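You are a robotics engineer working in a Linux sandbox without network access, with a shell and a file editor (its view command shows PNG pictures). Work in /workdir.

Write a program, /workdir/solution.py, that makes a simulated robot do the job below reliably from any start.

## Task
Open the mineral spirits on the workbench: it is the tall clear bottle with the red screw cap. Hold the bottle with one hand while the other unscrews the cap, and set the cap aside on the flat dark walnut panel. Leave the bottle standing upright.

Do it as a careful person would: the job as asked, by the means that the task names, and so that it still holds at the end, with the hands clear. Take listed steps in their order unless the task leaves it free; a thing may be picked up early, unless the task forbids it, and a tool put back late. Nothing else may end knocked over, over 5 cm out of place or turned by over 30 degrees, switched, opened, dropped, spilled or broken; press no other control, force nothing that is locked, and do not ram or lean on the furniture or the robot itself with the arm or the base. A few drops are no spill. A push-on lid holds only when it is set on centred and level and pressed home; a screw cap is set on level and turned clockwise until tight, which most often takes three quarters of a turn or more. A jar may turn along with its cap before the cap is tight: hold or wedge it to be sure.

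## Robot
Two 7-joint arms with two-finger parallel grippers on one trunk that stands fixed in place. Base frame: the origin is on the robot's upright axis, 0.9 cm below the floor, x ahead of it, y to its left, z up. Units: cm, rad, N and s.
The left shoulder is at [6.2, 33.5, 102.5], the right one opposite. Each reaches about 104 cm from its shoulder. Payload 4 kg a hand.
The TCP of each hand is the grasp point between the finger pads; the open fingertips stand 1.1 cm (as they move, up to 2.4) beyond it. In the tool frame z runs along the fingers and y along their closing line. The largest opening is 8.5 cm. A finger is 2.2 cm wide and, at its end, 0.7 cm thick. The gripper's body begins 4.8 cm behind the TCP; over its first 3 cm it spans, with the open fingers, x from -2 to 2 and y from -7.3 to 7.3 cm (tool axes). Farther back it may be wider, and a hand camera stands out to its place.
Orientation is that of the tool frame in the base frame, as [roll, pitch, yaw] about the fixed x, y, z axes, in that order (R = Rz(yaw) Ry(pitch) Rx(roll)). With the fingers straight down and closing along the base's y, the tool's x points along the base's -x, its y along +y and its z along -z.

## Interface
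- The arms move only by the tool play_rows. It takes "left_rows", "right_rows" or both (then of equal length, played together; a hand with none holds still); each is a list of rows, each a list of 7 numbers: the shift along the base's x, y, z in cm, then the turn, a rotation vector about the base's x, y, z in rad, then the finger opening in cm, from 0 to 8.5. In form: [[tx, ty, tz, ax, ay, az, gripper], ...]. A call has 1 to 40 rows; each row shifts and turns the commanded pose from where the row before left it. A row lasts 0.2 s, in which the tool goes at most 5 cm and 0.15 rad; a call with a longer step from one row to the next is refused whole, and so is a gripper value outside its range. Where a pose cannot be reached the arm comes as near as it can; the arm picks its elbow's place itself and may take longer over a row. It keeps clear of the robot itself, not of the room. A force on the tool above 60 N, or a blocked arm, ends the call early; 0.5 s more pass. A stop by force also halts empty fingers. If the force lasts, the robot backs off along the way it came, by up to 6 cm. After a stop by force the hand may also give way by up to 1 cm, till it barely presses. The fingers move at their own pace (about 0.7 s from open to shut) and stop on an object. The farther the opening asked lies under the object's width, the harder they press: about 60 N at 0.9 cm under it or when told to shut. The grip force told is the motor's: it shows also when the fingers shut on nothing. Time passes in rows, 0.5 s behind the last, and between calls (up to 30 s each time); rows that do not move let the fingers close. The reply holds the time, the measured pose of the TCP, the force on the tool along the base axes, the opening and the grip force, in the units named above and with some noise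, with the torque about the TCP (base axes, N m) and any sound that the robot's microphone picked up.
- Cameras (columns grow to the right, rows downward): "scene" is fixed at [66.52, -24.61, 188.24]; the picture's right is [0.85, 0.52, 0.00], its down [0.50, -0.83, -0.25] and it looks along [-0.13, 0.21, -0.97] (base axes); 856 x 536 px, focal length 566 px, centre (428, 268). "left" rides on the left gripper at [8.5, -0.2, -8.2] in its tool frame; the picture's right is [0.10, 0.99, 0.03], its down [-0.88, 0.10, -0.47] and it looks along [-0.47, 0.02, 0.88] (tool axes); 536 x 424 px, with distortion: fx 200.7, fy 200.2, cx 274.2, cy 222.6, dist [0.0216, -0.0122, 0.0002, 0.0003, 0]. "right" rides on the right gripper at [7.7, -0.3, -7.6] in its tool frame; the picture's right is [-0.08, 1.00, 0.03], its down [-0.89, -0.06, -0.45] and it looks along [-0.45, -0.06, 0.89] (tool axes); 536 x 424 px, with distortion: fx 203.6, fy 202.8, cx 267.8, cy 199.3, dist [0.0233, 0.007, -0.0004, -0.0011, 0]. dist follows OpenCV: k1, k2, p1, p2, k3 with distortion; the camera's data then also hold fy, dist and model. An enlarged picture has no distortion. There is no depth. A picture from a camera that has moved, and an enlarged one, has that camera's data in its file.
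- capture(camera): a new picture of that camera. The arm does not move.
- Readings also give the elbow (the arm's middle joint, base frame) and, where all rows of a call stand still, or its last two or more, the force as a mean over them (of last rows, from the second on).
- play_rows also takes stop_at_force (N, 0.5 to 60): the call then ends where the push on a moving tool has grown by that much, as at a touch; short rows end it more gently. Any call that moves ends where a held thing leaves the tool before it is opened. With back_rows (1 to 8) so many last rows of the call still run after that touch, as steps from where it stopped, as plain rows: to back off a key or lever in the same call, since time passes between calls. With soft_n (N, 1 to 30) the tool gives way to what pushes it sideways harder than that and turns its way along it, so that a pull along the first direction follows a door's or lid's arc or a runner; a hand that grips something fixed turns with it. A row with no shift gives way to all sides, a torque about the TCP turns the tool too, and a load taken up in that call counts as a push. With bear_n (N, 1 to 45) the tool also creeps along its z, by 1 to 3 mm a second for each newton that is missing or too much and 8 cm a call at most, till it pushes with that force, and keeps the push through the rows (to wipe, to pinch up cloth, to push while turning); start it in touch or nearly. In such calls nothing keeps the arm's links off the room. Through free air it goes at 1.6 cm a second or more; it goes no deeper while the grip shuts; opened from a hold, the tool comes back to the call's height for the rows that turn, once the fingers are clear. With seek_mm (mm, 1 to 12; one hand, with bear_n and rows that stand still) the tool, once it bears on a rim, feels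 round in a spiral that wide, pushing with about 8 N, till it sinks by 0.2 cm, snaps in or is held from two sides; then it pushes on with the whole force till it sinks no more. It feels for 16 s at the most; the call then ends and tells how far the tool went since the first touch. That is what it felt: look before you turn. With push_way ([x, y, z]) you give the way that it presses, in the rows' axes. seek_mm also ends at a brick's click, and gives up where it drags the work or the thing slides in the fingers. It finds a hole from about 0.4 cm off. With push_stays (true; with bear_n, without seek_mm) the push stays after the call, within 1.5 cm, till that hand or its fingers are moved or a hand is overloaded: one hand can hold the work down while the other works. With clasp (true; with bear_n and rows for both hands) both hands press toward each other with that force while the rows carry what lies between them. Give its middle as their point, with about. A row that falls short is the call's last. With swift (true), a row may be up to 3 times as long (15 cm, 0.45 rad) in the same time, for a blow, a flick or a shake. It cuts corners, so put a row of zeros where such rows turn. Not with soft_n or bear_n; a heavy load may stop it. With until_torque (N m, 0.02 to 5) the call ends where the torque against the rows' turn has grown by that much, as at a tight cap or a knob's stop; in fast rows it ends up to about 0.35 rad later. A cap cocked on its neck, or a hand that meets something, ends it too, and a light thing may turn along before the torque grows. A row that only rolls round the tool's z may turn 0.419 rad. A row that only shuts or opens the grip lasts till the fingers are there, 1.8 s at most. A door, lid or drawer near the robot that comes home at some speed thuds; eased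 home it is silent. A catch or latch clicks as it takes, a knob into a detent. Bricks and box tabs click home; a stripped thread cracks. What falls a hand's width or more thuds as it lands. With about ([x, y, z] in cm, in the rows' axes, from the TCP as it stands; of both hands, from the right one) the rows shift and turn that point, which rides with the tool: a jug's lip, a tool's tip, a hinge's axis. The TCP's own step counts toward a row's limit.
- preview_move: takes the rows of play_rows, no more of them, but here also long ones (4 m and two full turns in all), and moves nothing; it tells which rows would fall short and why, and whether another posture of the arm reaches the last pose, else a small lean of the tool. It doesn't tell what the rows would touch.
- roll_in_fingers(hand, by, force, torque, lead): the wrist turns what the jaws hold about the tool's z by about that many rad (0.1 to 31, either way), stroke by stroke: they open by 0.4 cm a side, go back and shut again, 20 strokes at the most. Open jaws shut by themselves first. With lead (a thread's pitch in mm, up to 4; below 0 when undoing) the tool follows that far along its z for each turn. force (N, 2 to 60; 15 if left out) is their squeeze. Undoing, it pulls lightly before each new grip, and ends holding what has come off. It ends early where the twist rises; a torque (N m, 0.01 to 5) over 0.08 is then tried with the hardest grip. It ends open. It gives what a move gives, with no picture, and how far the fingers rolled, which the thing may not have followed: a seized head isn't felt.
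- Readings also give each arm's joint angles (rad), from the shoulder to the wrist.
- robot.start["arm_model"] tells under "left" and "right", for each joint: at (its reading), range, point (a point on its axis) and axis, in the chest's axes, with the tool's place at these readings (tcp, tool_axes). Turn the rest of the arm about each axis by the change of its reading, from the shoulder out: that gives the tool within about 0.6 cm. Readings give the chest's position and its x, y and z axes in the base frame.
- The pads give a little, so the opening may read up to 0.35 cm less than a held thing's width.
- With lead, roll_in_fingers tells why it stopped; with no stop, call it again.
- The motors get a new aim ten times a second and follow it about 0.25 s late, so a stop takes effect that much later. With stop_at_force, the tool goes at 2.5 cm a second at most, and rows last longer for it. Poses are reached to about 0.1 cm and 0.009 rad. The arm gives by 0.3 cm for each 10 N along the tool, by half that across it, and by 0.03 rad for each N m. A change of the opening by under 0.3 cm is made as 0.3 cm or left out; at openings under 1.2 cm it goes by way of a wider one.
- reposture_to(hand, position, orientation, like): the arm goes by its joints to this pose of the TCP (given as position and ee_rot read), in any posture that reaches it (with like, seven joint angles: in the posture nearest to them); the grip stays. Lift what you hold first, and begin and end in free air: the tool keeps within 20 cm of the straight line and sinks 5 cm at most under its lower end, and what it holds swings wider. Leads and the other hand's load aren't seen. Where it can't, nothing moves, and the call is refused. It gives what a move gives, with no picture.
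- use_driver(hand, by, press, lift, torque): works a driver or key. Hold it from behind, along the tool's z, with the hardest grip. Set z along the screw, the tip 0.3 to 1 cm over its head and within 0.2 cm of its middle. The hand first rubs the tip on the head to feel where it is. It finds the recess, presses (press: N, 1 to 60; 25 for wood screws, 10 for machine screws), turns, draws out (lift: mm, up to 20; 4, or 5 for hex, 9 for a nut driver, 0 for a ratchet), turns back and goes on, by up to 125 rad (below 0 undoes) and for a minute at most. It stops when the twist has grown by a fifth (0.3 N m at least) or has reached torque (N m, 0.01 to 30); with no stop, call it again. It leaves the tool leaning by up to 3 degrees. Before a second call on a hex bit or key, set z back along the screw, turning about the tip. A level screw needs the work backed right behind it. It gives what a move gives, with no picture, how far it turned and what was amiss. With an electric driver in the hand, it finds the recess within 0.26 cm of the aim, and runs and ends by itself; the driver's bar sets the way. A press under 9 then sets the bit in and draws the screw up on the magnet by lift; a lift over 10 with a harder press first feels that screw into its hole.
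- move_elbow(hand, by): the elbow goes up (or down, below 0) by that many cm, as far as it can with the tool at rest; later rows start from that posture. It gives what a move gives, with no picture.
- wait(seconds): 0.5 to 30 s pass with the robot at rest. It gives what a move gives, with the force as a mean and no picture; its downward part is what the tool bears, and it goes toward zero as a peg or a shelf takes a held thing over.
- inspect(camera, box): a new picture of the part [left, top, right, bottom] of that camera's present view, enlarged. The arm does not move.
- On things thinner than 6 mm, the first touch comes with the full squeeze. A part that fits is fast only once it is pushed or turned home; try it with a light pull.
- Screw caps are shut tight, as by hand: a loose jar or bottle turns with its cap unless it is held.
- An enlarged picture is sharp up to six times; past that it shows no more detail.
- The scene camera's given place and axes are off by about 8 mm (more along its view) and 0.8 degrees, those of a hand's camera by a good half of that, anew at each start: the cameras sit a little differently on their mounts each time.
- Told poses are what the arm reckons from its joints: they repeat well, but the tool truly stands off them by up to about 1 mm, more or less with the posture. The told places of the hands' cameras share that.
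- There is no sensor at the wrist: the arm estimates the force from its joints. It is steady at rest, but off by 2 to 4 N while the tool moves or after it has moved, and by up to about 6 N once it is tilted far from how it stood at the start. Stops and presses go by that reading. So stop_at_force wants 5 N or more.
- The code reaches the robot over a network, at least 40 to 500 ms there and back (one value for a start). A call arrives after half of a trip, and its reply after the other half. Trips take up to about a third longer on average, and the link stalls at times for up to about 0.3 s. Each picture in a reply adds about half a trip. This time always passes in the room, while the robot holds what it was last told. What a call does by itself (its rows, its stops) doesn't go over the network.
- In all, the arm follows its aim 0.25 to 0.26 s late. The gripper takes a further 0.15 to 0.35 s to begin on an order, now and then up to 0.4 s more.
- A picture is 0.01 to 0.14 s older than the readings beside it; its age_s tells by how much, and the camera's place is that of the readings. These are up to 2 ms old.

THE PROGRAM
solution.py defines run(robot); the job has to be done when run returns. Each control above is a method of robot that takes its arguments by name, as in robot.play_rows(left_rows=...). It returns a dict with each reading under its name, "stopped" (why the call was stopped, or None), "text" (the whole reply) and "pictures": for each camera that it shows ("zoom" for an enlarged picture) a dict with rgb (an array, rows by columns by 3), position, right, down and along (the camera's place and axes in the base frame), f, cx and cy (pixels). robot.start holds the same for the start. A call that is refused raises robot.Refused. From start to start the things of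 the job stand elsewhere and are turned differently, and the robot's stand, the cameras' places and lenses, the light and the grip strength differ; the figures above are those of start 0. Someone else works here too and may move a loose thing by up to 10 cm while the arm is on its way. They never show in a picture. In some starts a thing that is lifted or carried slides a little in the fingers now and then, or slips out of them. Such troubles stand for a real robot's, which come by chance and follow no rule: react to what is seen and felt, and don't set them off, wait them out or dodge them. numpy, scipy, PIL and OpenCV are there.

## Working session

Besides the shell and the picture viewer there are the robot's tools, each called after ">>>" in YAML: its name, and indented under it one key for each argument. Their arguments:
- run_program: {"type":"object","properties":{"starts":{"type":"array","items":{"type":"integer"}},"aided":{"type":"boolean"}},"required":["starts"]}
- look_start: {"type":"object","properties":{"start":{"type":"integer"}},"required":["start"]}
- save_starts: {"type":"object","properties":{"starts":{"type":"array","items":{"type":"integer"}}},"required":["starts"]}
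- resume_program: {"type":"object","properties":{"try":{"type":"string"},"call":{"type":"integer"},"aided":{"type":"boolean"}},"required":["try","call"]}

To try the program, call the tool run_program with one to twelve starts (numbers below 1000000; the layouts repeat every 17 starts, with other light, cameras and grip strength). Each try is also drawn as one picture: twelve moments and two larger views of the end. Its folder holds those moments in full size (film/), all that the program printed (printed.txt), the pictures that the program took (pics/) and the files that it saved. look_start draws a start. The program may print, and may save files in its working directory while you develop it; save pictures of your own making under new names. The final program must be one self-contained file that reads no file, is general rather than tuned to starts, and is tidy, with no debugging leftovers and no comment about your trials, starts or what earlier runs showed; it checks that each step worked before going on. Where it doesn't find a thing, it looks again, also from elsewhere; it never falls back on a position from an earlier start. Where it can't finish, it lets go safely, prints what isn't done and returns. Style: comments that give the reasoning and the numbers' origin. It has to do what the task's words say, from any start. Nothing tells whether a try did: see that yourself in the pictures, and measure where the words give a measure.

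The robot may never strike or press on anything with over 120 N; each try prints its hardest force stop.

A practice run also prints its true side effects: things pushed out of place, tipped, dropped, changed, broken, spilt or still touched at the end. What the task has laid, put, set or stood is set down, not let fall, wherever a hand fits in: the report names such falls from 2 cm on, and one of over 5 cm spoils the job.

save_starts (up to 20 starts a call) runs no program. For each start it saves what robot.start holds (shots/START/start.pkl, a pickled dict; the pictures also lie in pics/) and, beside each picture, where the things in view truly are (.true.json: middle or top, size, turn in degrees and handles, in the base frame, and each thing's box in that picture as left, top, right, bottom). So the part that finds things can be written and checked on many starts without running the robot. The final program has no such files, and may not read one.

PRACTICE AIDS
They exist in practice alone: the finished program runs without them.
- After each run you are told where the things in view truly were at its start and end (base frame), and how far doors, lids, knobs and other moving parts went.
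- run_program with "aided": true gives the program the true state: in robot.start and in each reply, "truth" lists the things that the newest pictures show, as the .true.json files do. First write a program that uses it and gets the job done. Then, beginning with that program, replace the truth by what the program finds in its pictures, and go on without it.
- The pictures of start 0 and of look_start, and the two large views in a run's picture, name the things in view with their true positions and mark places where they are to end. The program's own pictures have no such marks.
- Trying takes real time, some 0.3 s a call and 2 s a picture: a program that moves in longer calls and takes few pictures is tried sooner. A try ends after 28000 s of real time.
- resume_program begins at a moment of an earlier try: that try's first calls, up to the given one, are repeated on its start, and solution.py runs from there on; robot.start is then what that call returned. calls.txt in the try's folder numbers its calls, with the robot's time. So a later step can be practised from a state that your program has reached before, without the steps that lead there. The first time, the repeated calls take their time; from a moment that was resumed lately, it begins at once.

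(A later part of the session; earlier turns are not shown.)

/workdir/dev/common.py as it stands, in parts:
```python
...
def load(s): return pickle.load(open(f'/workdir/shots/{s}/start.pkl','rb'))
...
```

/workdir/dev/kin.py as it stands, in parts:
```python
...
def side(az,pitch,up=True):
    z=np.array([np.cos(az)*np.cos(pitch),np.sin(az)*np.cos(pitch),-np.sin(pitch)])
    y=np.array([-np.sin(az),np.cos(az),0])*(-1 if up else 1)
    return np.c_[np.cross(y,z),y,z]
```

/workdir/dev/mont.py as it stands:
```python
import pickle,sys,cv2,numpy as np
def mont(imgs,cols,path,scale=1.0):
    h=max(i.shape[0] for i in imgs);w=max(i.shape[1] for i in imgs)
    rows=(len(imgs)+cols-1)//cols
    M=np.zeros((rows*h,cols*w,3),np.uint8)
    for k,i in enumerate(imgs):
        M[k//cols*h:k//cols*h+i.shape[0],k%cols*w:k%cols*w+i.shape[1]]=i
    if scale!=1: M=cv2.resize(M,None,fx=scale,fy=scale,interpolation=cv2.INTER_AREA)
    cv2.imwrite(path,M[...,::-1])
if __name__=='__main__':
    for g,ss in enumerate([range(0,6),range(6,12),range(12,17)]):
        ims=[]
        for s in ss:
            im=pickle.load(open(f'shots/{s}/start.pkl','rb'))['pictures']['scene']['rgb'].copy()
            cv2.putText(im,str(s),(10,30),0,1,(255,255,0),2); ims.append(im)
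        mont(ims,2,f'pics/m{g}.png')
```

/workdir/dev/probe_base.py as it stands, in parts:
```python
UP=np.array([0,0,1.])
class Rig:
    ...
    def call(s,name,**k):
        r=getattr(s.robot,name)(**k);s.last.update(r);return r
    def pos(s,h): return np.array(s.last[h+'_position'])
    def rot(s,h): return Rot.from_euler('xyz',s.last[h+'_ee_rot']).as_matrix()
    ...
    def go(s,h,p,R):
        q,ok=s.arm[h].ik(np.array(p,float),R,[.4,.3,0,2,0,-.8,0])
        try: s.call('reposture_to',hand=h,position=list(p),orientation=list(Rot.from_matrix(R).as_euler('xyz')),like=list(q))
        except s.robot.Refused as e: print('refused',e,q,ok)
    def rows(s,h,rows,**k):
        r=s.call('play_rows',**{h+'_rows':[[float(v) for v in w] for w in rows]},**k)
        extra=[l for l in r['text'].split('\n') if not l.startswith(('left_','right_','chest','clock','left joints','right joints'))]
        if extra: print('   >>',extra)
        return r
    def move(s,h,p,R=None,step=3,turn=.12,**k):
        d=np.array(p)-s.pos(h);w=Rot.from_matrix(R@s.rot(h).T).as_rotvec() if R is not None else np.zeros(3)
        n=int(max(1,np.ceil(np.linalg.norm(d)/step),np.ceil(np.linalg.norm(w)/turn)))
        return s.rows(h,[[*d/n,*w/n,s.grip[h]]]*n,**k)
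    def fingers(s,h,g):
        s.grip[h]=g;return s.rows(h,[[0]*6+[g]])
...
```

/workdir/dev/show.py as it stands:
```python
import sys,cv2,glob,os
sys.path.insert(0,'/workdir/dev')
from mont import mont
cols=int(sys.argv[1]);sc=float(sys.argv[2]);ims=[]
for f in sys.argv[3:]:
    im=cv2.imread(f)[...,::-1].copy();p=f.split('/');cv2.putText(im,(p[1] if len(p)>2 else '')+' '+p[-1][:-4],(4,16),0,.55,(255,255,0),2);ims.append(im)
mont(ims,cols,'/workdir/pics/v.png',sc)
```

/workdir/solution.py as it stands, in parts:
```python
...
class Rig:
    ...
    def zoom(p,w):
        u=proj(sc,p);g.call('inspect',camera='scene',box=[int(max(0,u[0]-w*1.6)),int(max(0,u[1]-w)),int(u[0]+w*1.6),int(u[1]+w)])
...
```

```bash
cd /workdir; cat runs/006_start1/printed.txt | tr -s ' ' | tr -d "[]',()"; python3 dev/show.py 4 .9 $(ls runs/006_start1/pics/*.png | grep -v 000_ | grep -v zoom)
```

```text
rolled left t 23.4 None p 66.02 8.0 134.95 F -2.7 1.7 -2.4 T -0.22 -0.23 -0.48 o 8.52 0.1 q  0.51 0.09 0.04 1.74 -0.67 -0.27 1.86 | F 2.6 2.9 1.6 -0.14 0.53 -0.22 lid 67.7 -2.1 118.8 0.0 0 min 67.7 -2.1 106.6 0.0 0
-1.62 -0.351 -1.857
rolled left t 32.5 None p 65.94 8.03 135.0 F -3.2 1.0 -2.0 T -0.22 -0.37 -0.36 o 8.52 0.1 q -0.12 0.14 -0.68 1.72 -0.88 -0.34 -2.07 | F 3.7 2.3 2.8 -0.16 0.69 -0.11 lid 67.7 -2.1 118.8 0.0 0 min 67.7 -2.1 106.6 0.0 0
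1.908 1.421 1.606
pre right t 46.0 None p 61.51 -9.96 105.18 F 3.8 2.2 1.7 T -0.16 0.33 0.32 o 8.52 0.1 q -0.09 0.65 -0.08 2.14 0.98 -1.27 -0.28 | F -1.5 0.3 -3.3 0.0 -0.38 -0.3 lid 67.7 -2.1 118.8 0.0 0 min 67.7 -2.1 106.6 0.0 0
pre right t 47.1 None p 64.62 -6.0 104.92 F 3.0 1.2 1.2 T 0.03 0.3 0.36 o 8.52 0.1 q -0.01 0.69 -0.11 2.03 0.91 -1.2 -0.29 | F -1.8 0.1 -3.4 0.03 -0.41 -0.25 lid 67.7 -2.1 118.8 0.0 0 min 67.7 -2.1 106.6 0.0 0
in right t 49.4 None p 67.87 -1.81 104.71 F 3.1 -0.2 2.1 T -0.27 0.19 0.48 o 8.52 0.1 q  0.07 0.74 -0.13 1.91 0.83 -1.1 -0.3  | F -2.0 0.0 -3.4 0.02 -0.42 -0.23 lid 67.7 -2.1 118.8 0.0 0 min 67.7 -2.1 106.6 0.0 0
shut right t 52.0 None p 67.84 -1.93 104.81 F 2.3 0.1 3.5 T -0.04 0.21 0.21 o 6.68 70.9 q  0.07 0.74 -0.14 1.91 0.83 -1.1 -0.3  | F -2.5 0.1 -3.3 0.02 -0.42 -0.21 lid 67.8 -1.9 118.8 2.0 0 min 67.8 -1.9 106.6 2.0 0
refused it found no way there; nothing moved  0.21912389 1.20587762 -0.14703548 0.08491 2.26806401 -1.99204
 -2.61717327 False
above left t 52.0 None p 62.08 11.93 134.98 F -2.5 0.1 -3.3 T 0.02 -0.42 -0.21 o 8.52 0.0 q  0.02 -0.02 -0.39 1.84 -0.49 -0.22 0.46 | F 2.3 0.1 3.5 -0.04 0.21 0.21 lid 67.8 -1.9 118.8 2.0 0 min 67.8 -1.9 106.6 2.0 0
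at left t 58.7 None p 67.63 -0.58 120.39 F 1.6 -0.2 1.7 T 0.06 -0.08 -0.42 o 5.52 0.2 q  0.16 1.01 -0.04 0.04 2.29 -1.8 -2.04 | F 3.6 0.0 4.0 -0.01 0.25 0.34 lid 67.8 -1.9 118.8 2.0 0 min 67.8 -1.9 106.6 2.0 0
shut left t 60.9 None p 67.68 -0.42 120.47 F 4.1 0.6 -0.1 T -0.31 -0.23 -0.35 o 3.68 75.8 q  0.15 1. -0.04 0.07 2.29 -1.79 -2.03 | F 1.8 -1.1 5.3 -0.15 0.17 0.43 lid 67.6 -1.9 118.8 2.0 0 min 67.7 -1.9 106.6 2.0 0
 >> heard: crack
turn left t 64.6 None p 67.17 -0.49 120.52 F 4.0 1.7 0.7 T -0.18 -0.28 -0.34 o 3.68 76.0 q  0.29 0.56 0.16 0.95 2.28 -1.22 -1.98 | F 1.8 -3.2 3.2 0.15 0.01 0.65 lid 67.7 -1.8 118.8 25.0 0 min 67.8 -1.8 106.6 3.0 0
turn left t 66.2 None p 66.67 -0.57 120.53 F 4.4 3.6 -1.1 T -0.31 -0.62 -0.23 o 3.68 75.8 q  0.56 0.38 0.32 1.24 2.46 -0.82 -2.37 | F -3.1 -1.7 3.2 0.0 -0.13 0.2 lid 67.7 -1.6 118.8 48.0 0 min 67.8 -1.6 106.6 5.0 1
turn left t 67.7 None p 66.22 -1.01 120.55 F 5.4 2.2 -1.5 T 0.01 -0.52 -0.12 o 3.68 75.3 q  1.09 0.4 0.81 1.31 2.76 -0.66 -3.  | F -3.8 -3.8 3.5 -0.08 -0.23 0.5 lid 67.5 -1.6 118.9 71.0 1 min 67.7 -1.6 106.6 5.0 1
turn left t 73.0 None p 65.87 -1.58 120.61 F 8.2 4.2 -0.7 T -0.14 -0.45 -0.27 o 3.68 76.1 q  1.22 1.23 2.39 1.16 1.52 -1.56 -3.05 | F -4.9 -3.6 1.6 0.2 -0.71 0.61 lid 67.3 -1.6 118.9 93.0 1 min 67.6 -1.6 106.7 5.0 1
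pull left t 74.3 None p 65.83 -1.7 120.63 F 9.3 4.1 -2.9 T -0.11 -0.42 -0.2 o 3.68 75.4 q  1.23 1.21 2.37 1.16 1.55 -1.53 -3.06 | F -5.3 -3.1 1.8 0.31 -0.72 0.5 lid 67.3 -1.8 118.9 93.0 2 min 67.6 -1.7 106.7 5.0 2
open left t 78.4 None p 66.11 -1.29 120.57 F -0.9 0.2 -2.1 T -0.1 -0.17 -0.16 o 5.56 0.1 q  1.22 1.2 2.35 1.16 1.55 -1.54 -3.06 | F 1.6 -0.3 5.3 -0.19 0.36 0.34 lid 68.0 -1.6 118.9 94.0 0 min 68.0 -1.6 106.6 5.0 0
back left t 83.4 None p 67.71 -1.31 120.11 F 2.1 2.1 0.8 T -0.18 -0.06 -0.42 o 5.56 0.0 q  0.21 1.02 1.57 0.04 0.68 -1.83 -2.06 | F 3.7 0.9 4.6 -0.21 0.41 0.52 lid 68.0 -1.6 118.8 52.0 0 min 68.0 -1.6 106.6 5.0 0
shut left t 85.4 None p 67.81 -1.25 120.19 F 3.2 0.6 1.5 T -0.26 -0.28 -0.28 o 3.64 73.6 q  0.21 1.02 1.57 0.06 0.68 -1.83 -2.05 | F 1.0 1.2 4.5 -0.19 0.25 0.5 lid 67.8 -1.5 118.8 50.0 1 min 67.9 -1.5 106.6 5.0 0
turn left t 89.5 None p 67.24 -1.72 120.34 F 7.7 3.9 -2.4 T 0.09 -0.66 -0.18 o 3.64 73.9 q  1.24 1.19 2.28 1.14 1.6 -1.46 -3.04 | F -3.0 -1.3 3.9 0.33 -0.39 0.56 lid 67.5 -1.8 119.0 140.0 1 min 67.7 -1.7 106.7 5.0 1
pull left t 90.8 None p 67.26 -1.69 120.34 F 7.5 3.7 -5.1 T 0.02 -0.66 -0.2 o 3.64 73.8 q  1.24 1.18 2.28 1.14 1.6 -1.46 -3.04 | F -3.0 -1.4 3.4 0.27 -0.36 0.6 lid 67.5 -1.7 119.0 140.0 1 min 67.7 -1.6 106.7 5.0 1
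open left t 94.4 None p 67.32 -1.54 120.33 F -1.1 0.0 -1.1 T -0.05 0.01 -0.18 o 5.52 0.1 q  1.23 1.18 2.28 1.14 1.6 -1.46 -3.05 | F 2.8 3.1 5.8 -0.2 0.47 0.28 lid 68.0 -1.6 118.9 141.0 0 min 68.0 -1.6 106.6 5.0 0
back left t 99.0 None p 67.75 -2.28 120.14 F 1.8 -0.4 0.5 T -0.05 -0.16 -0.49 o 5.52 0.2 q  0.22 1.02 1.42 0.04 0.85 -1.81 -2.08 | F 3.2 1.8 3.4 0.23 0.12 0.32 lid 68.0 -1.6 118.9 141.0 0 min 68.1 -1.6 106.6 5.0 0
shut left t 101.4 None p 67.75 -2.23 120.23 F 4.2 -0.7 2.4 T -0.03 -0.23 -0.45 o 3.6 73.2 q  0.23 1.01 1.42 0.07 0.85 -1.82 -2.06 | F 1.5 2.5 4.7 -0.23 0.1 0.42 lid 67.8 -1.5 119.0 139.0 1 min 67.9 -1.5 106.6 5.0 1
turn left t 105.8 None p 68.11 -1.63 120.41 F 8.2 1.9 1.1 T 0.06 -0.59 -0.12 o 3.6 73.2 q  1.22 1.17 2.24 1.11 1.62 -1.43 -3.06 | F -4.1 -1.3 4.0 0.0 -0.46 0.49 lid 67.4 -1.6 119.1 -131.0 1 min 67.7 -1.6 106.7 5.0 2
pull left t 107.0 None p 68.08 -1.68 120.41 F 8.8 1.6 -2.5 T 0.04 -0.63 -0.12 o 3.6 72.6 q  1.22 1.17 2.25 1.1 1.63 -1.44 -3.06 | F -4.5 -1.3 4.4 0.04 -0.52 0.45 lid 67.3 -1.7 119.1 -131.0 2 min 67.7 -1.6 106.7 5.0 2
open left t 110.8 None p 68.24 -1.48 120.4 F -1.0 0.0 -2.0 T 0.03 -0.25 -0.12 o 5.56 0.1 q  1.22 1.17 2.24 1.1 1.63 -1.44 -3.06 | F 5.3 2.7 3.9 -0.02 0.22 0.43 lid 68.0 -1.6 119.0 -135.0 0 min 68.0 -1.6 106.6 5.0 0
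back left t 115.4 None p 67.74 -3.23 120.04 F 1.0 0.5 0.1 T -0.18 -0.12 -0.29 o 5.56 0.0 q  0.23 1.02 1.42 0.04 0.84 -1.79 -2.08 | F 5.2 0.8 3.4 0.09 0.23 0.57 lid 68.0 -1.6 119.0 -135.0 0 min 68.0 -1.6 106.6 5.0 0
shut left t 117.4 None p 67.73 -3.21 120.08 F 2.3 -1.3 1.6 T 0.03 -0.05 -0.35 o 3.8 72.4 q  0.23 1.02 1.42 0.05 0.84 -1.8 -2.08 | F 2.3 1.5 1.9 0.05 -0.12 0.6 lid 67.8 -1.5 119.1 -137.0 1 min 67.9 -1.5 106.6 5.0 1
turn left t 121.7 None p 69.06 -1.67 120.23 F 7.2 0.8 -1.5 T 0.05 -0.46 -0.02 o 3.84 71.7 q  1.21 1.15 2.2 1.08 1.64 -1.41 -3.05 | F -3.3 -0.3 2.6 0.05 -0.63 0.58 lid 67.3 -1.6 119.2 -45.0 4 min 67.7 -1.6 106.7 5.0 2
pull left t 123.0 None p 69.01 -1.66 120.52 F 5.0 1.8 -2.9 T 0.01 -0.38 -0.18 o 3.84 71.2 q  1.2 1.15 2.22 1.07 1.62 -1.43 -3.06 | F -4.4 -1.3 3.1 0.24 -0.21 0.14 lid 67.2 -1.6 119.5 -45.0 4 min 67.8 -1.7 106.7 5.0 1
open left t 126.6 None p 69.01 -1.42 120.54 F -1.7 -0.6 -1.1 T 0.11 -0.25 -0.12 o 5.48 0.1 q  1.2 1.16 2.22 1.09 1.62 -1.42 -3.05 | F 3.4 2.2 4.6 -0.25 0.53 0.24 lid 67.8 -1.5 118.7 -47.0 0 min 68.1 -1.6 106.6 5.0 0
 >> left hand out of reach approached as far as the arm can: row 16 row 16: joint 4 at its end 1 is at the shoulder; short by 0.2 cm and 0.052 rad
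back left t 131.5 None p 68.04 -4.03 120.03 F 1.0 0.5 -0.5 T -0.12 -0.18 -0.35 o 5.48 0.1 q  0.24 1.02 1.55 0.04 0.72 -1.77 -2.09 | F 4.8 1.4 4.5 0.05 0.46 0.57 lid 67.8 -1.5 118.7 -47.0 0 min 68.1 -1.6 106.6 5.0 0
shut left t 133.2 None p 67.84 -4.35 120.22 F 1.2 -3.7 2.5 T 0.05 0.08 -0.64 o 0.0 65.7 q  0.25 1.02 1.55 0.05 0.72 -1.78 -2.09 | F 7.4 4.2 5.5 -0.53 0.4 0.61 lid 68.0 -1.2 118.8 -26.0 4 min 68.1 -1.5 106.6 5.0 1
 >> stopped in row 11 left hand: the held thing left the tool; the commanded pose is now the measured one
turn left t 136.9 stopped in row 11 left hand: the held thing left the tool; the commanded pose is now the measured one p 69.85 -3.04 120.23 F 0.1 -0.3 -1.9 T -0.2 -0.19 -0.15 o 0.0 61.2 q  1.05 1.14 2.2 1.18 1.17 -1.61 -2.48 | F 3.9 1.9 4.7 0.12 0.35 0.58 lid 67.6 -0.9 119.0 2.0 14 min 67.9 -1.3 106.7 5.0 1
pull left t 138.2 None p 69.86 -3.05 120.52 F 0.0 0.5 -2.8 T -0.25 -0.23 -0.28 o 0.0 60.7 q  1.05 1.13 2.2 1.18 1.18 -1.61 -2.49 | F 4.1 0.1 3.3 -0.02 0.31 0.57 lid 67.9 -1.0 118.8 0.0 1 min 67.9 -1.4 106.7 5.0 1
open left t 141.2 None p 69.85 -3.02 120.23 F -0.4 0.9 -2.4 T -0.31 -0.21 -0.17 o 5.56 0.1 q  1.05 1.13 2.19 1.18 1.18 -1.61 -2.48 | F 3.9 1.6 2.6 -0.16 0.29 0.45 lid 67.9 -1.3 118.8 38.0 1 min 67.9 -1.4 106.7 5.0 1
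 >> left hand out of reach approached as far as the arm can: row 12 row 12: joint 4 at its end 1 is at the shoulder; short by 0.1 cm and 0.087 rad
back left t 145.0 None p 67.79 -4.32 120.1 F 1.3 -0.7 0.9 T 0.07 -0.21 -0.37 o 5.56 0.0 q  0.25 1.03 1.63 0.04 0.63 -1.78 -2.08 | F 4.6 0.6 2.6 -0.3 0.37 0.48 lid 67.9 -1.3 118.8 38.0 1 min 67.9 -1.4 106.7 5.0 1
shut left t 146.9 None p 67.79 -4.37 120.12 F 1.0 -0.1 1.7 T 0.04 -0.19 -0.36 o 0.0 60.3 q  0.25 1.03 1.63 0.04 0.63 -1.78 -2.08 | F 4.5 0.5 2.8 -0.3 0.38 0.51 lid 67.9 -1.0 118.8 39.0 1 min 67.9 -1.4 106.7 5.0 1
turn left t 151.4 None p 70.01 -2.04 120.18 F 1.2 -3.4 -1.0 T 0.0 -0.33 0.02 o 0.0 60.1 q  1.18 1.16 2.21 1.04 1.62 -1.41 -3.06 | F -1.1 2.1 2.6 -0.42 -0.02 0.24 lid 67.2 -0.5 118.8 56.0 2 min 67.8 -1.2 106.7 6.0 2
pull left t 152.7 None p 69.95 -2.05 120.25 F 0.7 -2.5 -3.6 T -0.01 -0.49 0.02 o 0.0 60.1 q  1.18 1.16 2.21 1.04 1.62 -1.41 -3.07 | F -0.9 1.6 2.2 -0.28 0.02 0.23 lid 67.2 -0.6 118.8 56.0 2 min 67.8 -1.3 106.7 6.0 2
open left t 156.5 None p 70.02 -2.02 120.3 F -0.2 -0.3 -1.9 T -0.03 -0.11 -0.14 o 5.52 0.0 q  1.18 1.16 2.2 1.04 1.62 -1.41 -3.06 | F 3.6 0.2 1.0 0.08 0.36 0.49 lid 67.5 -0.8 118.8 65.0 1 min 67.9 -1.4 106.7 5.0 1
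back left t 161.0 None p 67.63 -4.42 120.01 F 0.5 0.0 1.3 T 0.04 -0.34 -0.19 o 5.52 0.0 q  0.24 1.03 1.41 0.04 0.85 -1.78 -2.07 | F 4.0 0.7 0.0 -0.06 0.32 0.58 lid 67.4 -0.8 118.8 65.0 1 min 67.9 -1.4 106.7 5.0 1
shut left t 162.7 None p 67.62 -4.43 120.03 F 0.4 -0.4 1.4 T 0.11 -0.36 -0.21 o 0.0 54.4 q  0.24 1.02 1.41 0.04 0.85 -1.78 -2.07 | F 4.2 0.8 0.2 -0.03 0.28 0.55 lid 67.4 -0.8 118.8 65.0 1 min 67.9 -1.4 106.7 5.0 1
turn left t 168.9 None p 69.86 -2.01 120.09 F 3.7 -3.0 -0.3 T 0.13 -0.24 -0.01 o 0.0 54.4 q  1.16 1.22 2.32 1.06 1.52 -1.47 -3.06 | F 1.3 2.1 0.9 -0.35 -0.32 0.43 lid 67.0 -0.4 118.7 78.0 3 min 67.7 -1.2 106.7 6.0 2
pull left t 170.3 None p 69.83 -2.09 120.12 F 3.4 -2.5 -1.8 T 0.04 -0.26 -0.05 o 0.0 54.7 q  1.17 1.2 2.29 1.06 1.55 -1.45 -3.06 | F 1.2 1.8 0.9 -0.29 -0.19 0.47 lid 67.0 -0.5 118.7 78.0 2 min 67.7 -1.2 106.7 6.0 2
open left t 174.2 None p 69.83 -2.14 120.13 F -1.4 0.0 -1.9 T 0.0 -0.32 -0.02 o 5.56 0.1 q  1.18 1.2 2.29 1.06 1.55 -1.44 -3.07 | F 2.5 1.5 2.0 0.05 0.34 0.37 lid 67.6 -0.9 118.8 100.0 2 min 67.9 -1.3 106.7 6.0 2
back left t 178.9 None p 67.5 -4.05 119.84 F 2.5 -0.3 -0.9 T -0.21 -0.19 -0.47 o 5.56 0.1 q  0.24 1.03 1.46 0.04 0.77 -1.79 -2.04 | F 2.5 1.3 1.9 0.08 0.34 0.46 lid 67.6 -0.9 118.8 100.0 2 min 67.9 -1.3 106.7 6.0 2
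shut left t 180.6 None p 67.36 -4.14 120.0 F -0.3 -1.6 2.4 T -0.03 -0.3 -0.3 o 0.0 65.5 q  0.24 1.03 1.46 0.04 0.77 -1.79 -2.05 | F 4.0 1.3 2.2 -0.08 0.47 0.53 lid 67.7 -0.7 118.8 99.0 2 min 67.9 -1.3 106.7 6.0 2
 >> stopped in row 1 left hand: the held thing left the tool; the commanded pose is now the measured one
turn left t 182.2 stopped in row 1 left hand: the held thing left the tool; the commanded pose is now the measured one p 67.68 -4.12 120.04 F 1.0 0.1 1.9 T -0.13 -0.24 -0.24 o 0.0 38.5 q  0.44 1. 1.54 0.43 0.88 -1.88 -1.93 | F 3.9 1.5 2.5 -0.3 0.34 0.48 lid 67.4 -0.6 118.8 111.0 2 min 67.9 -1.3 106.7 6.0 2
pull left t 183.5 None p 67.74 -4.11 120.29 F 0.2 0.6 0.3 T -0.13 -0.26 -0.26 o 0.0 38.3 q  0.43 1. 1.54 0.41 0.87 -1.88 -1.94 | F 4.1 0.2 2.7 -0.26 0.35 0.45 lid 67.4 -0.7 118.8 111.0 2 min 67.9 -1.3 106.7 6.0 2
open left t 186.6 None p 67.69 -4.14 119.97 F 1.1 0.3 0.3 T -0.06 -0.17 -0.29 o 5.48 0.1 q  0.44 1. 1.54 0.42 0.88 -1.88 -1.93 | F 3.6 -0.2 3.2 -0.34 0.38 0.42 lid 67.4 -0.7 118.8 108.0 2 min 67.9 -1.3 106.7 6.0 2
 >> left hand out of reach approached as far as the arm can: row 2 row 2: joint 4 at its end 1 is at the shoulder; short by 0.1 cm and 0.105 rad
back left t 188.4 None p 67.33 -4.06 119.87 F 1.3 0.2 0.8 T -0.05 -0.21 -0.21 o 5.48 0.0 q  0.24 1.03 1.51 0.04 0.72 -1.79 -2.04 | F 3.6 -0.3 3.1 -0.39 0.43 0.47 lid 67.4 -0.7 118.8 108.0 2 min 67.9 -1.3 106.7 6.0 2
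```

View /workdir/pics/v.png

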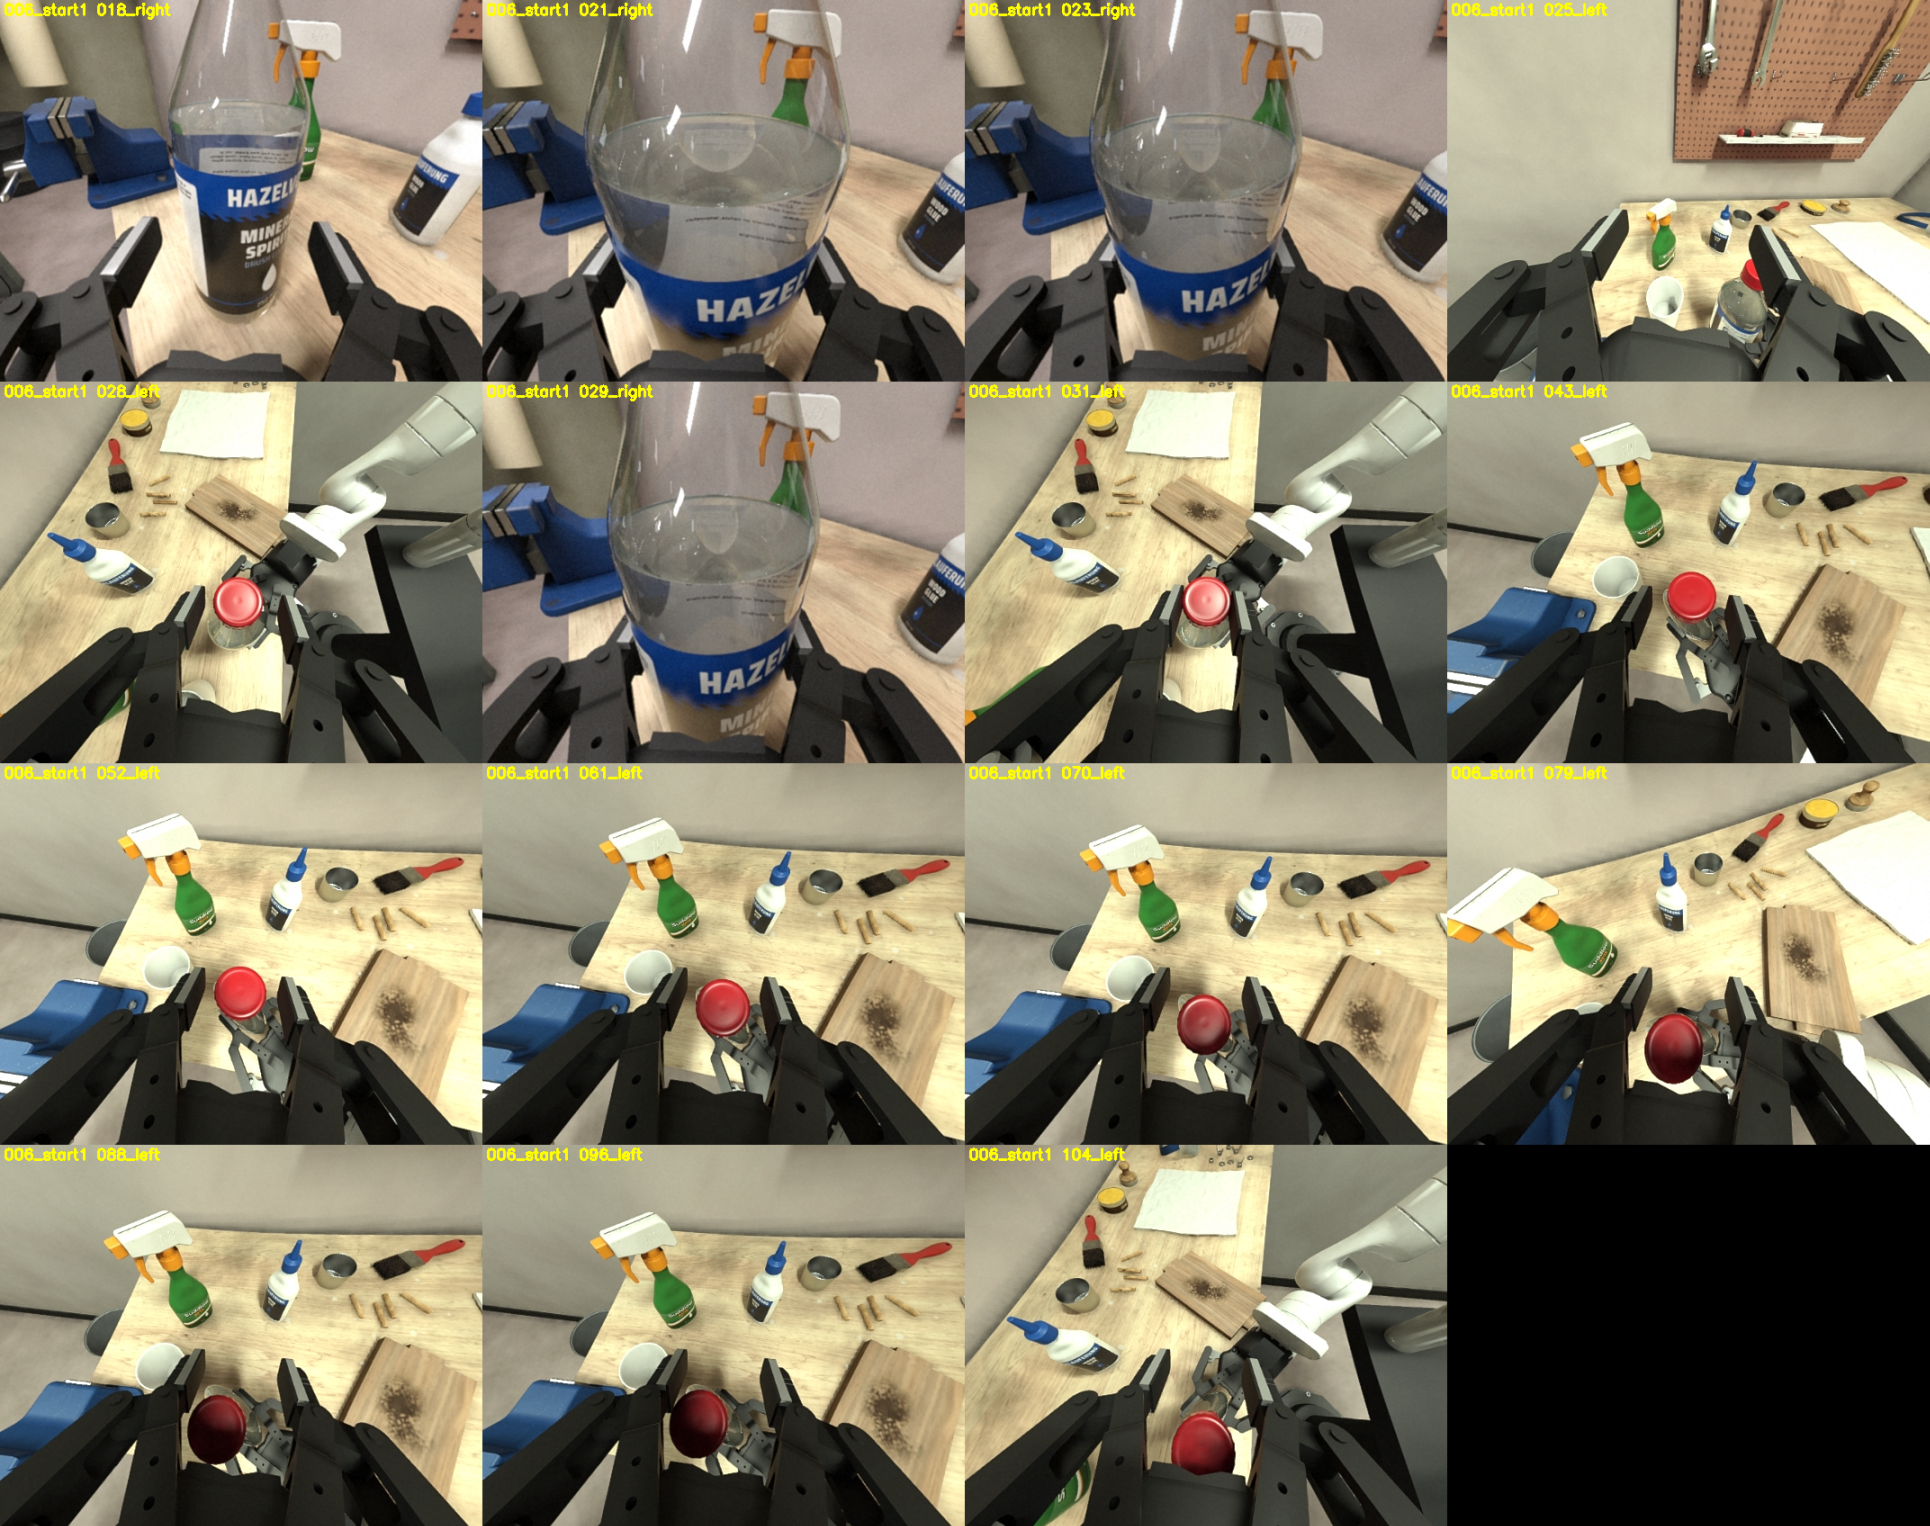

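```bash
cd /workdir; python3 - <<'E'
import sys,json,glob,cv2,numpy as np
sys.path.insert(0,'dev');from mont import mont
from scipy.spatial.transform import Rotation as Rot
fs=sorted(glob.glob('runs/006_start1/pics/*zoom.png'));ims=[]
for f,p,e in zip(fs,[(66.02,8,134.95),(65.94,8.03,135)],[(-1.62,-.351,-1.857),(1.908,1.421,1.606)]):
    c={k:np.array(v) for k,v in json.load(open(f[:-3]+'json')).items()};im=cv2.imread(f)[...,::-1].copy()
    im=(255*(im/255.)**.6).astype(np.uint8)
    R=Rot.from_euler('xyz',e).as_matrix();ax=0 if not ims else 1
    for z in range(-24,4,2):
        for x in range(-10,11,2):
            d=np.array(p)+R[:,2]*z+R[:,ax]*x-c['position'];w=d@c['along'];u=(int(c['cx']+c['f']*(d@c['right'])/w),int(c['cy']+c['f']*(d@c['down'])/w))
            cv2.circle(im,u,2,(255,0,0) if x and z%10 else (255,255,0),-1)
            if x==10 and z%10==0: cv2.putText(im,f'+10,{z}',u,0,.5,(0,255,0))
    ims.append(im)
ims.append(cv2.imread(fs[2])[...,::-1]);mont(ims,2,'pics/v.png')
E
```

```text
(no output)
```

View /workdir/pics/v.png

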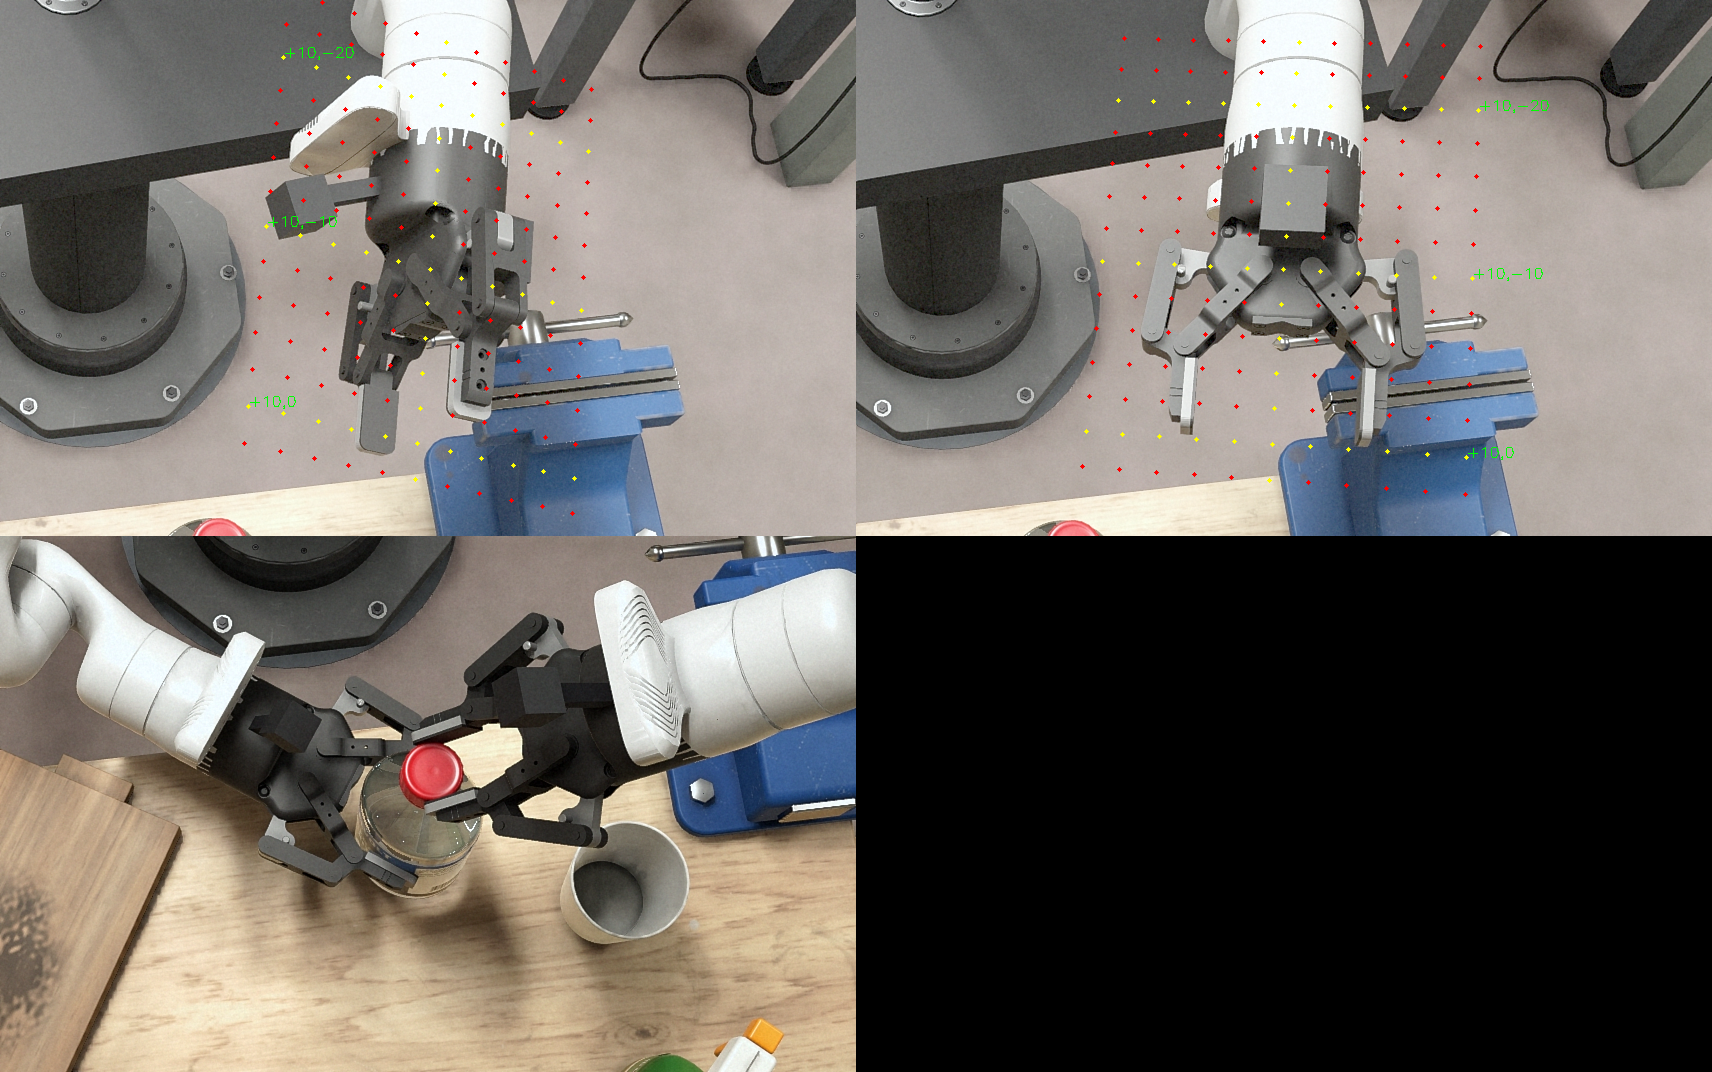

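```bash
cd /workdir; (cat dev/kin.py dev/probe_base.py; cat <<'E'
def run(robot):
    np.set_printoptions(precision=2,suppress=True)
    g=Rig(robot);T={x['name']:x for x in robot.start['truth']};sc=robot.start['pictures']['scene']
    b=T['mineral spirits'];xy=np.array(b['centre'][:2]);z0=b['foot_top_z'][0];top=b['foot_top_z'][1]+.4
    g.call('play_rows',left_rows=[[0,0,4,0,0,0,8.5]]*4,right_rows=[[0,0,4,0,0,0,8.5]]*4)
    g.go('right',[52,-28,135],side(.3,.3));g.go('left',[62,12,135],side(-.3,.05))
    RH=side(.9,.05);pH=np.r_[xy,z0+11]
    g.go('right',pH-RH[:,2]*12+UP*20,RH)
    g.move('right',pH-RH[:,2]*10,RH)
    g.move('right',pH-RH[:,2]*5,RH)
    g.move('right',pH+RH[:,2]*.3,RH,step=1)
    for o in (8.2,7.9,7.6,7.3):
        r=g.fingers('right',o);print(o,r['right_opening'],r['right_finger_force'],r['clock'])
        r=g.call('wait',seconds=1);print('  ',r['right_opening'],r['right_finger_force'])
    p=np.r_[xy,top+6]
    for pitch in (.9,.5,.1):
        g.go('left',p,side(-.5,pitch));a=-.5
        def err(t): print(t,round(a,2),g.last['clock'],g.pos('left')-p,100*Rot.from_matrix(g.rot('left')@side(a,pitch).T).as_rotvec(),np.array(g.last['left_joint angles']),g.last['left_ft_force'],g.last['left_torque'][2])
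        err('go')
        for d in (-.25,-.25,.25,.25,.25,.25,-1,1,-.5):
            n=int(abs(d)/.125);g.rows('left',[[0,0,0,0,0,d/n,8.5]]*n);a+=d;err('sw')
        g.call('wait',seconds=1);err('wait')
    for d in (.1,.1,.1,.3,-.1,-.1,-.3):
        g.rows('left',[[0,d,d,0,0,0,8.5]]);p=p+[0,d,d];err('small')
E
) > solution.py
```

```text
(no output)
```

>>> run_program:
  starts: [1]
  aided: true

```text
start 1: the program ran to its end; ended at 119 s after 55 calls; force stops 0; side effects: white spirit is still touched; picture: runs/007_start1/film.png
truly, at the start (base frame, cm): mineral spirits middle [67.7, -2.1, 106.6], turned 0.0 degrees; walnut back panel middle [70.0, -31.7, 94.7], turned 56.0 degrees; vice screw bar middle [50.6, 28.5, 98.6], turned to 0.0 degrees (shut 0.0, open 200.0); vice jaw middle [58.5, 28.0, 101.2], slid to 0.0 (shut 0.0, open 8.5); lid middle [67.7, -2.1, 118.8], turned 0.0 degrees
truly, at the end (base frame, cm): mineral spirits middle [67.8, -2.0, 106.6], turned 2.0 degrees; walnut back panel middle [70.0, -31.7, 94.7], turned 56.0 degrees; lid middle [67.8, -2.0, 118.8], turned 2.0 degrees; brush cup middle [74.0, 11.5, 98.9], turned -9.0 degrees; water spray bottle middle [89.0, 10.7, 105.6], turned -46.0 degrees; glue bottle middle [91.5, -9.7, 103.7], turned -139.0 degrees; water spray bottle trigger middle [86.7, 13.1, 112.9], turned to -0.0 degrees (shut 0.0, open 20.0); left workbench drawer middle [76.7, -11.2, 80.7], slid to 0.0 (shut 0.0, open 39.9); vice jaw middle [58.5, 28.0, 101.2], slid to 0.0 (shut 0.0, open 8.5); vice screw bar middle [50.6, 28.5, 98.6], turned to 0.0 degrees (shut 0.0, open 200.0); dowel pin middle [93.9, -30.1, 94.2], turned 99.0 degrees; dowel pin middle [91.5, -34.7, 94.2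], turned 93.0 degrees
truly, parts that move: vice screw bar turns from 0 (shut) to 200 (open) degrees: 0 at the start, 0 to 0 on the way, 0 at the end; vice jaw slides from 0 (shut) to 85 (open) mm: 0 at the start, 0 to 0 on the way, 0 at the end; left workbench drawer slides from 0 (shut) to 399 (open) mm: 0 at the start, 0 to 0 on the way, 0 at the end; water spray bottle trigger turns from 0 (shut) to 20 (open) degrees: -0 at the start, -0 to -0 on the way, -0 at the end
16  0.27  0.73 -0.77] [-2.4, 0.3, -2.2] -0.35
sw -0.5 85.0 [-0.05 -0.06  0.02] [-0.2   0.2   0.31] [ 0.63  0.3   0.14  1.33 -0.07  0.45  0.02] [-0.9, 0.3, -1.3] -0.32
wait -0.5 86.7 [-0.04 -0.05  0.01] [-0.2   0.2   0.31] [ 0.63  0.3   0.14  1.33 -0.07  0.45  0.02] [-1.0, 0.3, -1.4] -0.31
go -0.5 89.9 [-0.01 -0.06  0.04] [ 0.04  0.3  -0.25] [ 0.52  0.29 -0.01  1.73 -0.07 -0.35  0.06] [-2.0, 0.5, -2.5] -0.29
sw -0.75 91.4 [-0.08 -0.11 -0.05] [-0.12 -0.19  0.26] [-0.18  0.41 -0.74  1.68  0.63 -0.32 -0.3 ] [-2.2, -0.3, -1.4] -0.24
sw -1.0 92.9 [-0.1  -0.05  0.09] [ 0.2   0.2  -0.36] [-0.51  0.99 -1.63  1.52  1.22  0.19 -0.23] [-0.8, -0.2, -1.4] -0.38
sw -0.75 95.2 [ 0.07 -0.01 -0.08] [ 0.07  0.31 -0.05] [-0.17  0.41 -0.72  1.67  0.7  -0.32 -0.38] [-1.8, 0.0, -0.7] -0.16
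sw -0.5 96.8 [ 0.07  0.07 -0.04] [-0.26  0.34 -0.04] [ 0.51  0.29 -0.02  1.74 -0.08 -0.35  0.07] [-1.8, 0.5, -2.8] -0.18
sw -0.25 99.1 [ 0.   -0.06  0.02] [ 0.1  -0.36 -0.25] [ 1.19  0.37  0.67  1.7  -0.84 -0.37  0.54] [-2.7, 0.7, -3.3] -0.5
sw 0.0 100.7 [ 0.03 -0.01 -0.02] [-0.08 -0.22 -0.16] [ 1.42  0.54  0.92  1.55 -1.64 -0.47  1.11] [-2.9, 0.2, -2.5] -0.23
sw -1.0 104.8 [ 0.01  0.01 -0.07] [ 0.47 -0.04 -0.06] [-0.02  0.44 -0.32  1.54  1.41 -0.7  -1.1 ] [-1.3, 0.8, -0.9] -0.26
sw 0.0 108.3 [-0.06 -0.07  0.09] [-0.1  -0.22 -0.65] [ 1.62  0.94  1.67  1.55 -0.93  0.19 -0.01] [-3.3, 1.2, -1.7] -0.4
sw -0.5 110.4 [0.01 0.1  0.02] [-0.05 -0.22 -0.04] [ 0.78  0.29  0.33  1.75  0.12 -0.36 -0.2 ] [-1.6, -0.4, -3.0] -0.07
wait -0.5 112.1 [ 0.01  0.05 -0.02] [ 0.02 -0.04  0.06] [ 0.78  0.29  0.33  1.75  0.12 -0.36 -0.2 ] [-1.9, -0.3, -3.1] -0.09
small -0.5 113.0 [ 0.04 -0.04  0.  ] [-0.07 -0.21  0.06] [ 0.78  0.29  0.33  1.74  0.13 -0.35 -0.21] [-1.3, 0.4, -3.7] -0.24
small -0.5 114.0 [ 0.03 -0.03  0.01] [-0.07 -0.21  0.06] [ 0.78  0.29  0.33  1.74  0.13 -0.35 -0.21] [-1.8, 0.1, -3.6] -0.27
small -0.5 114.9 [-0.03  0.01  0.  ] [-0.07 -0.21  0.26] [ 0.77  0.28  0.32  1.75  0.13 -0.35 -0.21] [-2.3, 0.4, -4.0] -0.25
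small -0.5 115.8 [0.   0.01 0.03] [-0.09 -0.2   0.26] [ 0.76  0.28  0.31  1.74  0.15 -0.34 -0.22] [-2.0, -0.2, -2.7] -0.3
small -0.5 116.7 [-0.01 -0.01 -0.02] [ 0.06 -0.05  0.36] [ 0.76  0.28  0.32  1.74  0.14 -0.35 -0.22] [-2.5, 0.3, -3.1] -0.32
small -0.5 117.7 [-0.03  0.01 -0.01] [ 0.02 -0.04  0.26] [ 0.77  0.28  0.32  1.74  0.14 -0.35 -0.21] [-2.7, 0.3, -2.1] -0.24
small -0.5 118.6 [ 0.01 -0.02 -0.03] [ 0.02 -0.04  0.06] [ 0.78  0.29  0.33  1.74  0.12 -0.35 -0.2 ] [-2.6, 1.0, -2.8] -0.25
```

```bash
cd /workdir; cat runs/007_start1/printed.txt | tr -s ' ' | tr -d "',()" | head -32
```

```text
8.2 8.24 0.1 32.4
 8.24 0.1
7.9 7.92 0.3 35.5
 7.92 0.8
7.6 7.56 4.3 38.6
 7.56 4.8
 >> [stopped in row 1 right hand: the held thing left the tool; the commanded pose is now the measured one]
7.3 7.44 8.0 42.3
 7.44 6.5
go -0.5 49.3 [ 0.03 0.06 -0.02] [0.17 0.22 0.14] [ 0.56 0.57 0.13 0.59 -0.09 1.31 0.02] [1.1 -0.1 0.0] -0.21
sw -0.75 50.4 [-0.03 0.05 0.02] [-0.17 -0. -0.2 ] [ 0.43 0.6 0.01 0.54 -0.21 1.36 0.3 ] [0.4 -0.7 -0.8] -0.17
sw -1.0 52.4 [-0.01 0. 0.02] [0.04 0.45 0.22] [ 0.34 0.73 -0.09 0.3 -0.3 1.55 0.53] [1.0 0.0 0.7] -0.2
sw -0.75 53.7 [ 0.02 -0.03 0.1 ] [ 0.26 -0.13 0.12] [ 0.43 0.6 0.01 0.53 -0.2 1.36 0.29] [-0.2 -0.6 -0.8] -0.23
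sw -0.5 54.9 [-0.06 0.03 0.18] [-0.4 -0.15 -0.32] [ 0.56 0.57 0.12 0.59 -0.08 1.31 0.02] [0.3 -0.1 -1.6] -0.16
sw -0.25 56.1 [-0.07 -0.01 0.13] [ 0. -0.12 -0.07] [ 0.68 0.61 0.24 0.53 0.04 1.37 -0.28] [-0.3 -0.3 -1.6] -0.03
sw 0.0 57.2 [-0.04 -0.05 0.07] [-0.28 -0.32 -0.22] [ 0.74 0.73 0.34 0.29 0.11 1.56 -0.52] [-0.2 -0.4 -1.2] 0.0
sw -1.0 59.7 [-0.05 0.05 0.07] [ 0.05 -0.3 -0.18] [ 0.33 0.71 -0.11 0.33 -0.29 1.53 0.54] [0.3 -0.5 -0.6] -0.14
sw 0.0 62.8 [-0.03 0. 0.02] [-0.03 -0.12 -0.13] [ 0.74 0.74 0.33 0.28 0.12 1.57 -0.52] [0.3 -0.9 -0.9] -0.05
sw -0.5 64.3 [-0.04 0.05 0.04] [ 0.07 0.05 -0.37] [ 0.55 0.57 0.1 0.59 -0.07 1.31 0.01] [1.3 -0.5 -1.5] -0.25
wait -0.5 66.1 [0.05 0.03 0.04] [-0.07 0.13 -0.2 ] [ 0.55 0.57 0.1 0.59 -0.07 1.31 0.01] [0.6 -0.3 -0.9] -0.18
go -0.5 69.5 [0.03 0.02 0.03] [-0.13 -0.18 0.05] [ 0.62 0.3 0.14 1.33 -0.07 0.44 0.03] [-0.9 0.1 -1.5] -0.27
sw -0.75 70.7 [-0.11 -0.05 -0.1 ] [ 0.18 -0.06 -0.08] [ 0.14 0.35 -0.36 1.28 -0.36 0.52 0.56] [0.1 -0.4 -3.0] -0.39
sw -1.0 72.0 [-0.01 0.07 0.02] [ 0.39 -0.47 -0.1 ] [-0.08 0.48 -0.6 1.14 -0.47 0.74 0.88] [0.1 -0.1 -0.5] -0.36
sw -0.75 73.3 [ 0.03 0.03 -0.01] [-0.28 0.37 -0.54] [ 0.11 0.36 -0.39 1.27 -0.34 0.53 0.55] [0.3 0.0 -1.7] -0.4
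sw -0.5 74.5 [-0.06 -0.05 0.01] [-0.27 -0.33 -0.24] [ 0.6 0.3 0.11 1.34 -0.05 0.43 0.02] [0.3 -0.7 -2.7] -0.32
sw -0.25 75.9 [ 0.01 0.04 -0.06] [ 0.02 -0.23 -0.36] [ 1.11 0.37 0.69 1.3 0.14 0.52 -0.42] [-1.8 0.4 -3.0] -0.3
sw 0.0 77.2 [-0.04 0.04 -0.04] [ 0.08 0.28 -0.16] [ 1.28 0.52 0.9 1.15 0.24 0.73 -0.74] [-1.3 0.2 -1.9] -0.35
sw -1.0 79.9 [0. 0.06 0.04] [ 0.14 0.3 -0.12] [-0.09 0.49 -0.61 1.13 -0.46 0.74 0.86] [-0.6 0.5 -0.9] -0.32
sw 0.0 82.6 [ 0.01 0.08 -0.01] [-0.03 -0.42 0.15] [ 1.27 0.52 0.89 1.16 0.27 0.73 -0.77] [-2.4 0.3 -2.2] -0.35
sw -0.5 85.0 [-0.05 -0.06 0.02] [-0.2 0.2 0.31] [ 0.63 0.3 0.14 1.33 -0.07 0.45 0.02] [-0.9 0.3 -1.3] -0.32
wait -0.5 86.7 [-0.04 -0.05 0.01] [-0.2 0.2 0.31] [ 0.63 0.3 0.14 1.33 -0.07 0.45 0.02] [-1.0 0.3 -1.4] -0.31
go -0.5 89.9 [-0.01 -0.06 0.04] [ 0.04 0.3 -0.25] [ 0.52 0.29 -0.01 1.73 -0.07 -0.35 0.06] [-2.0 0.5 -2.5] -0.29
```

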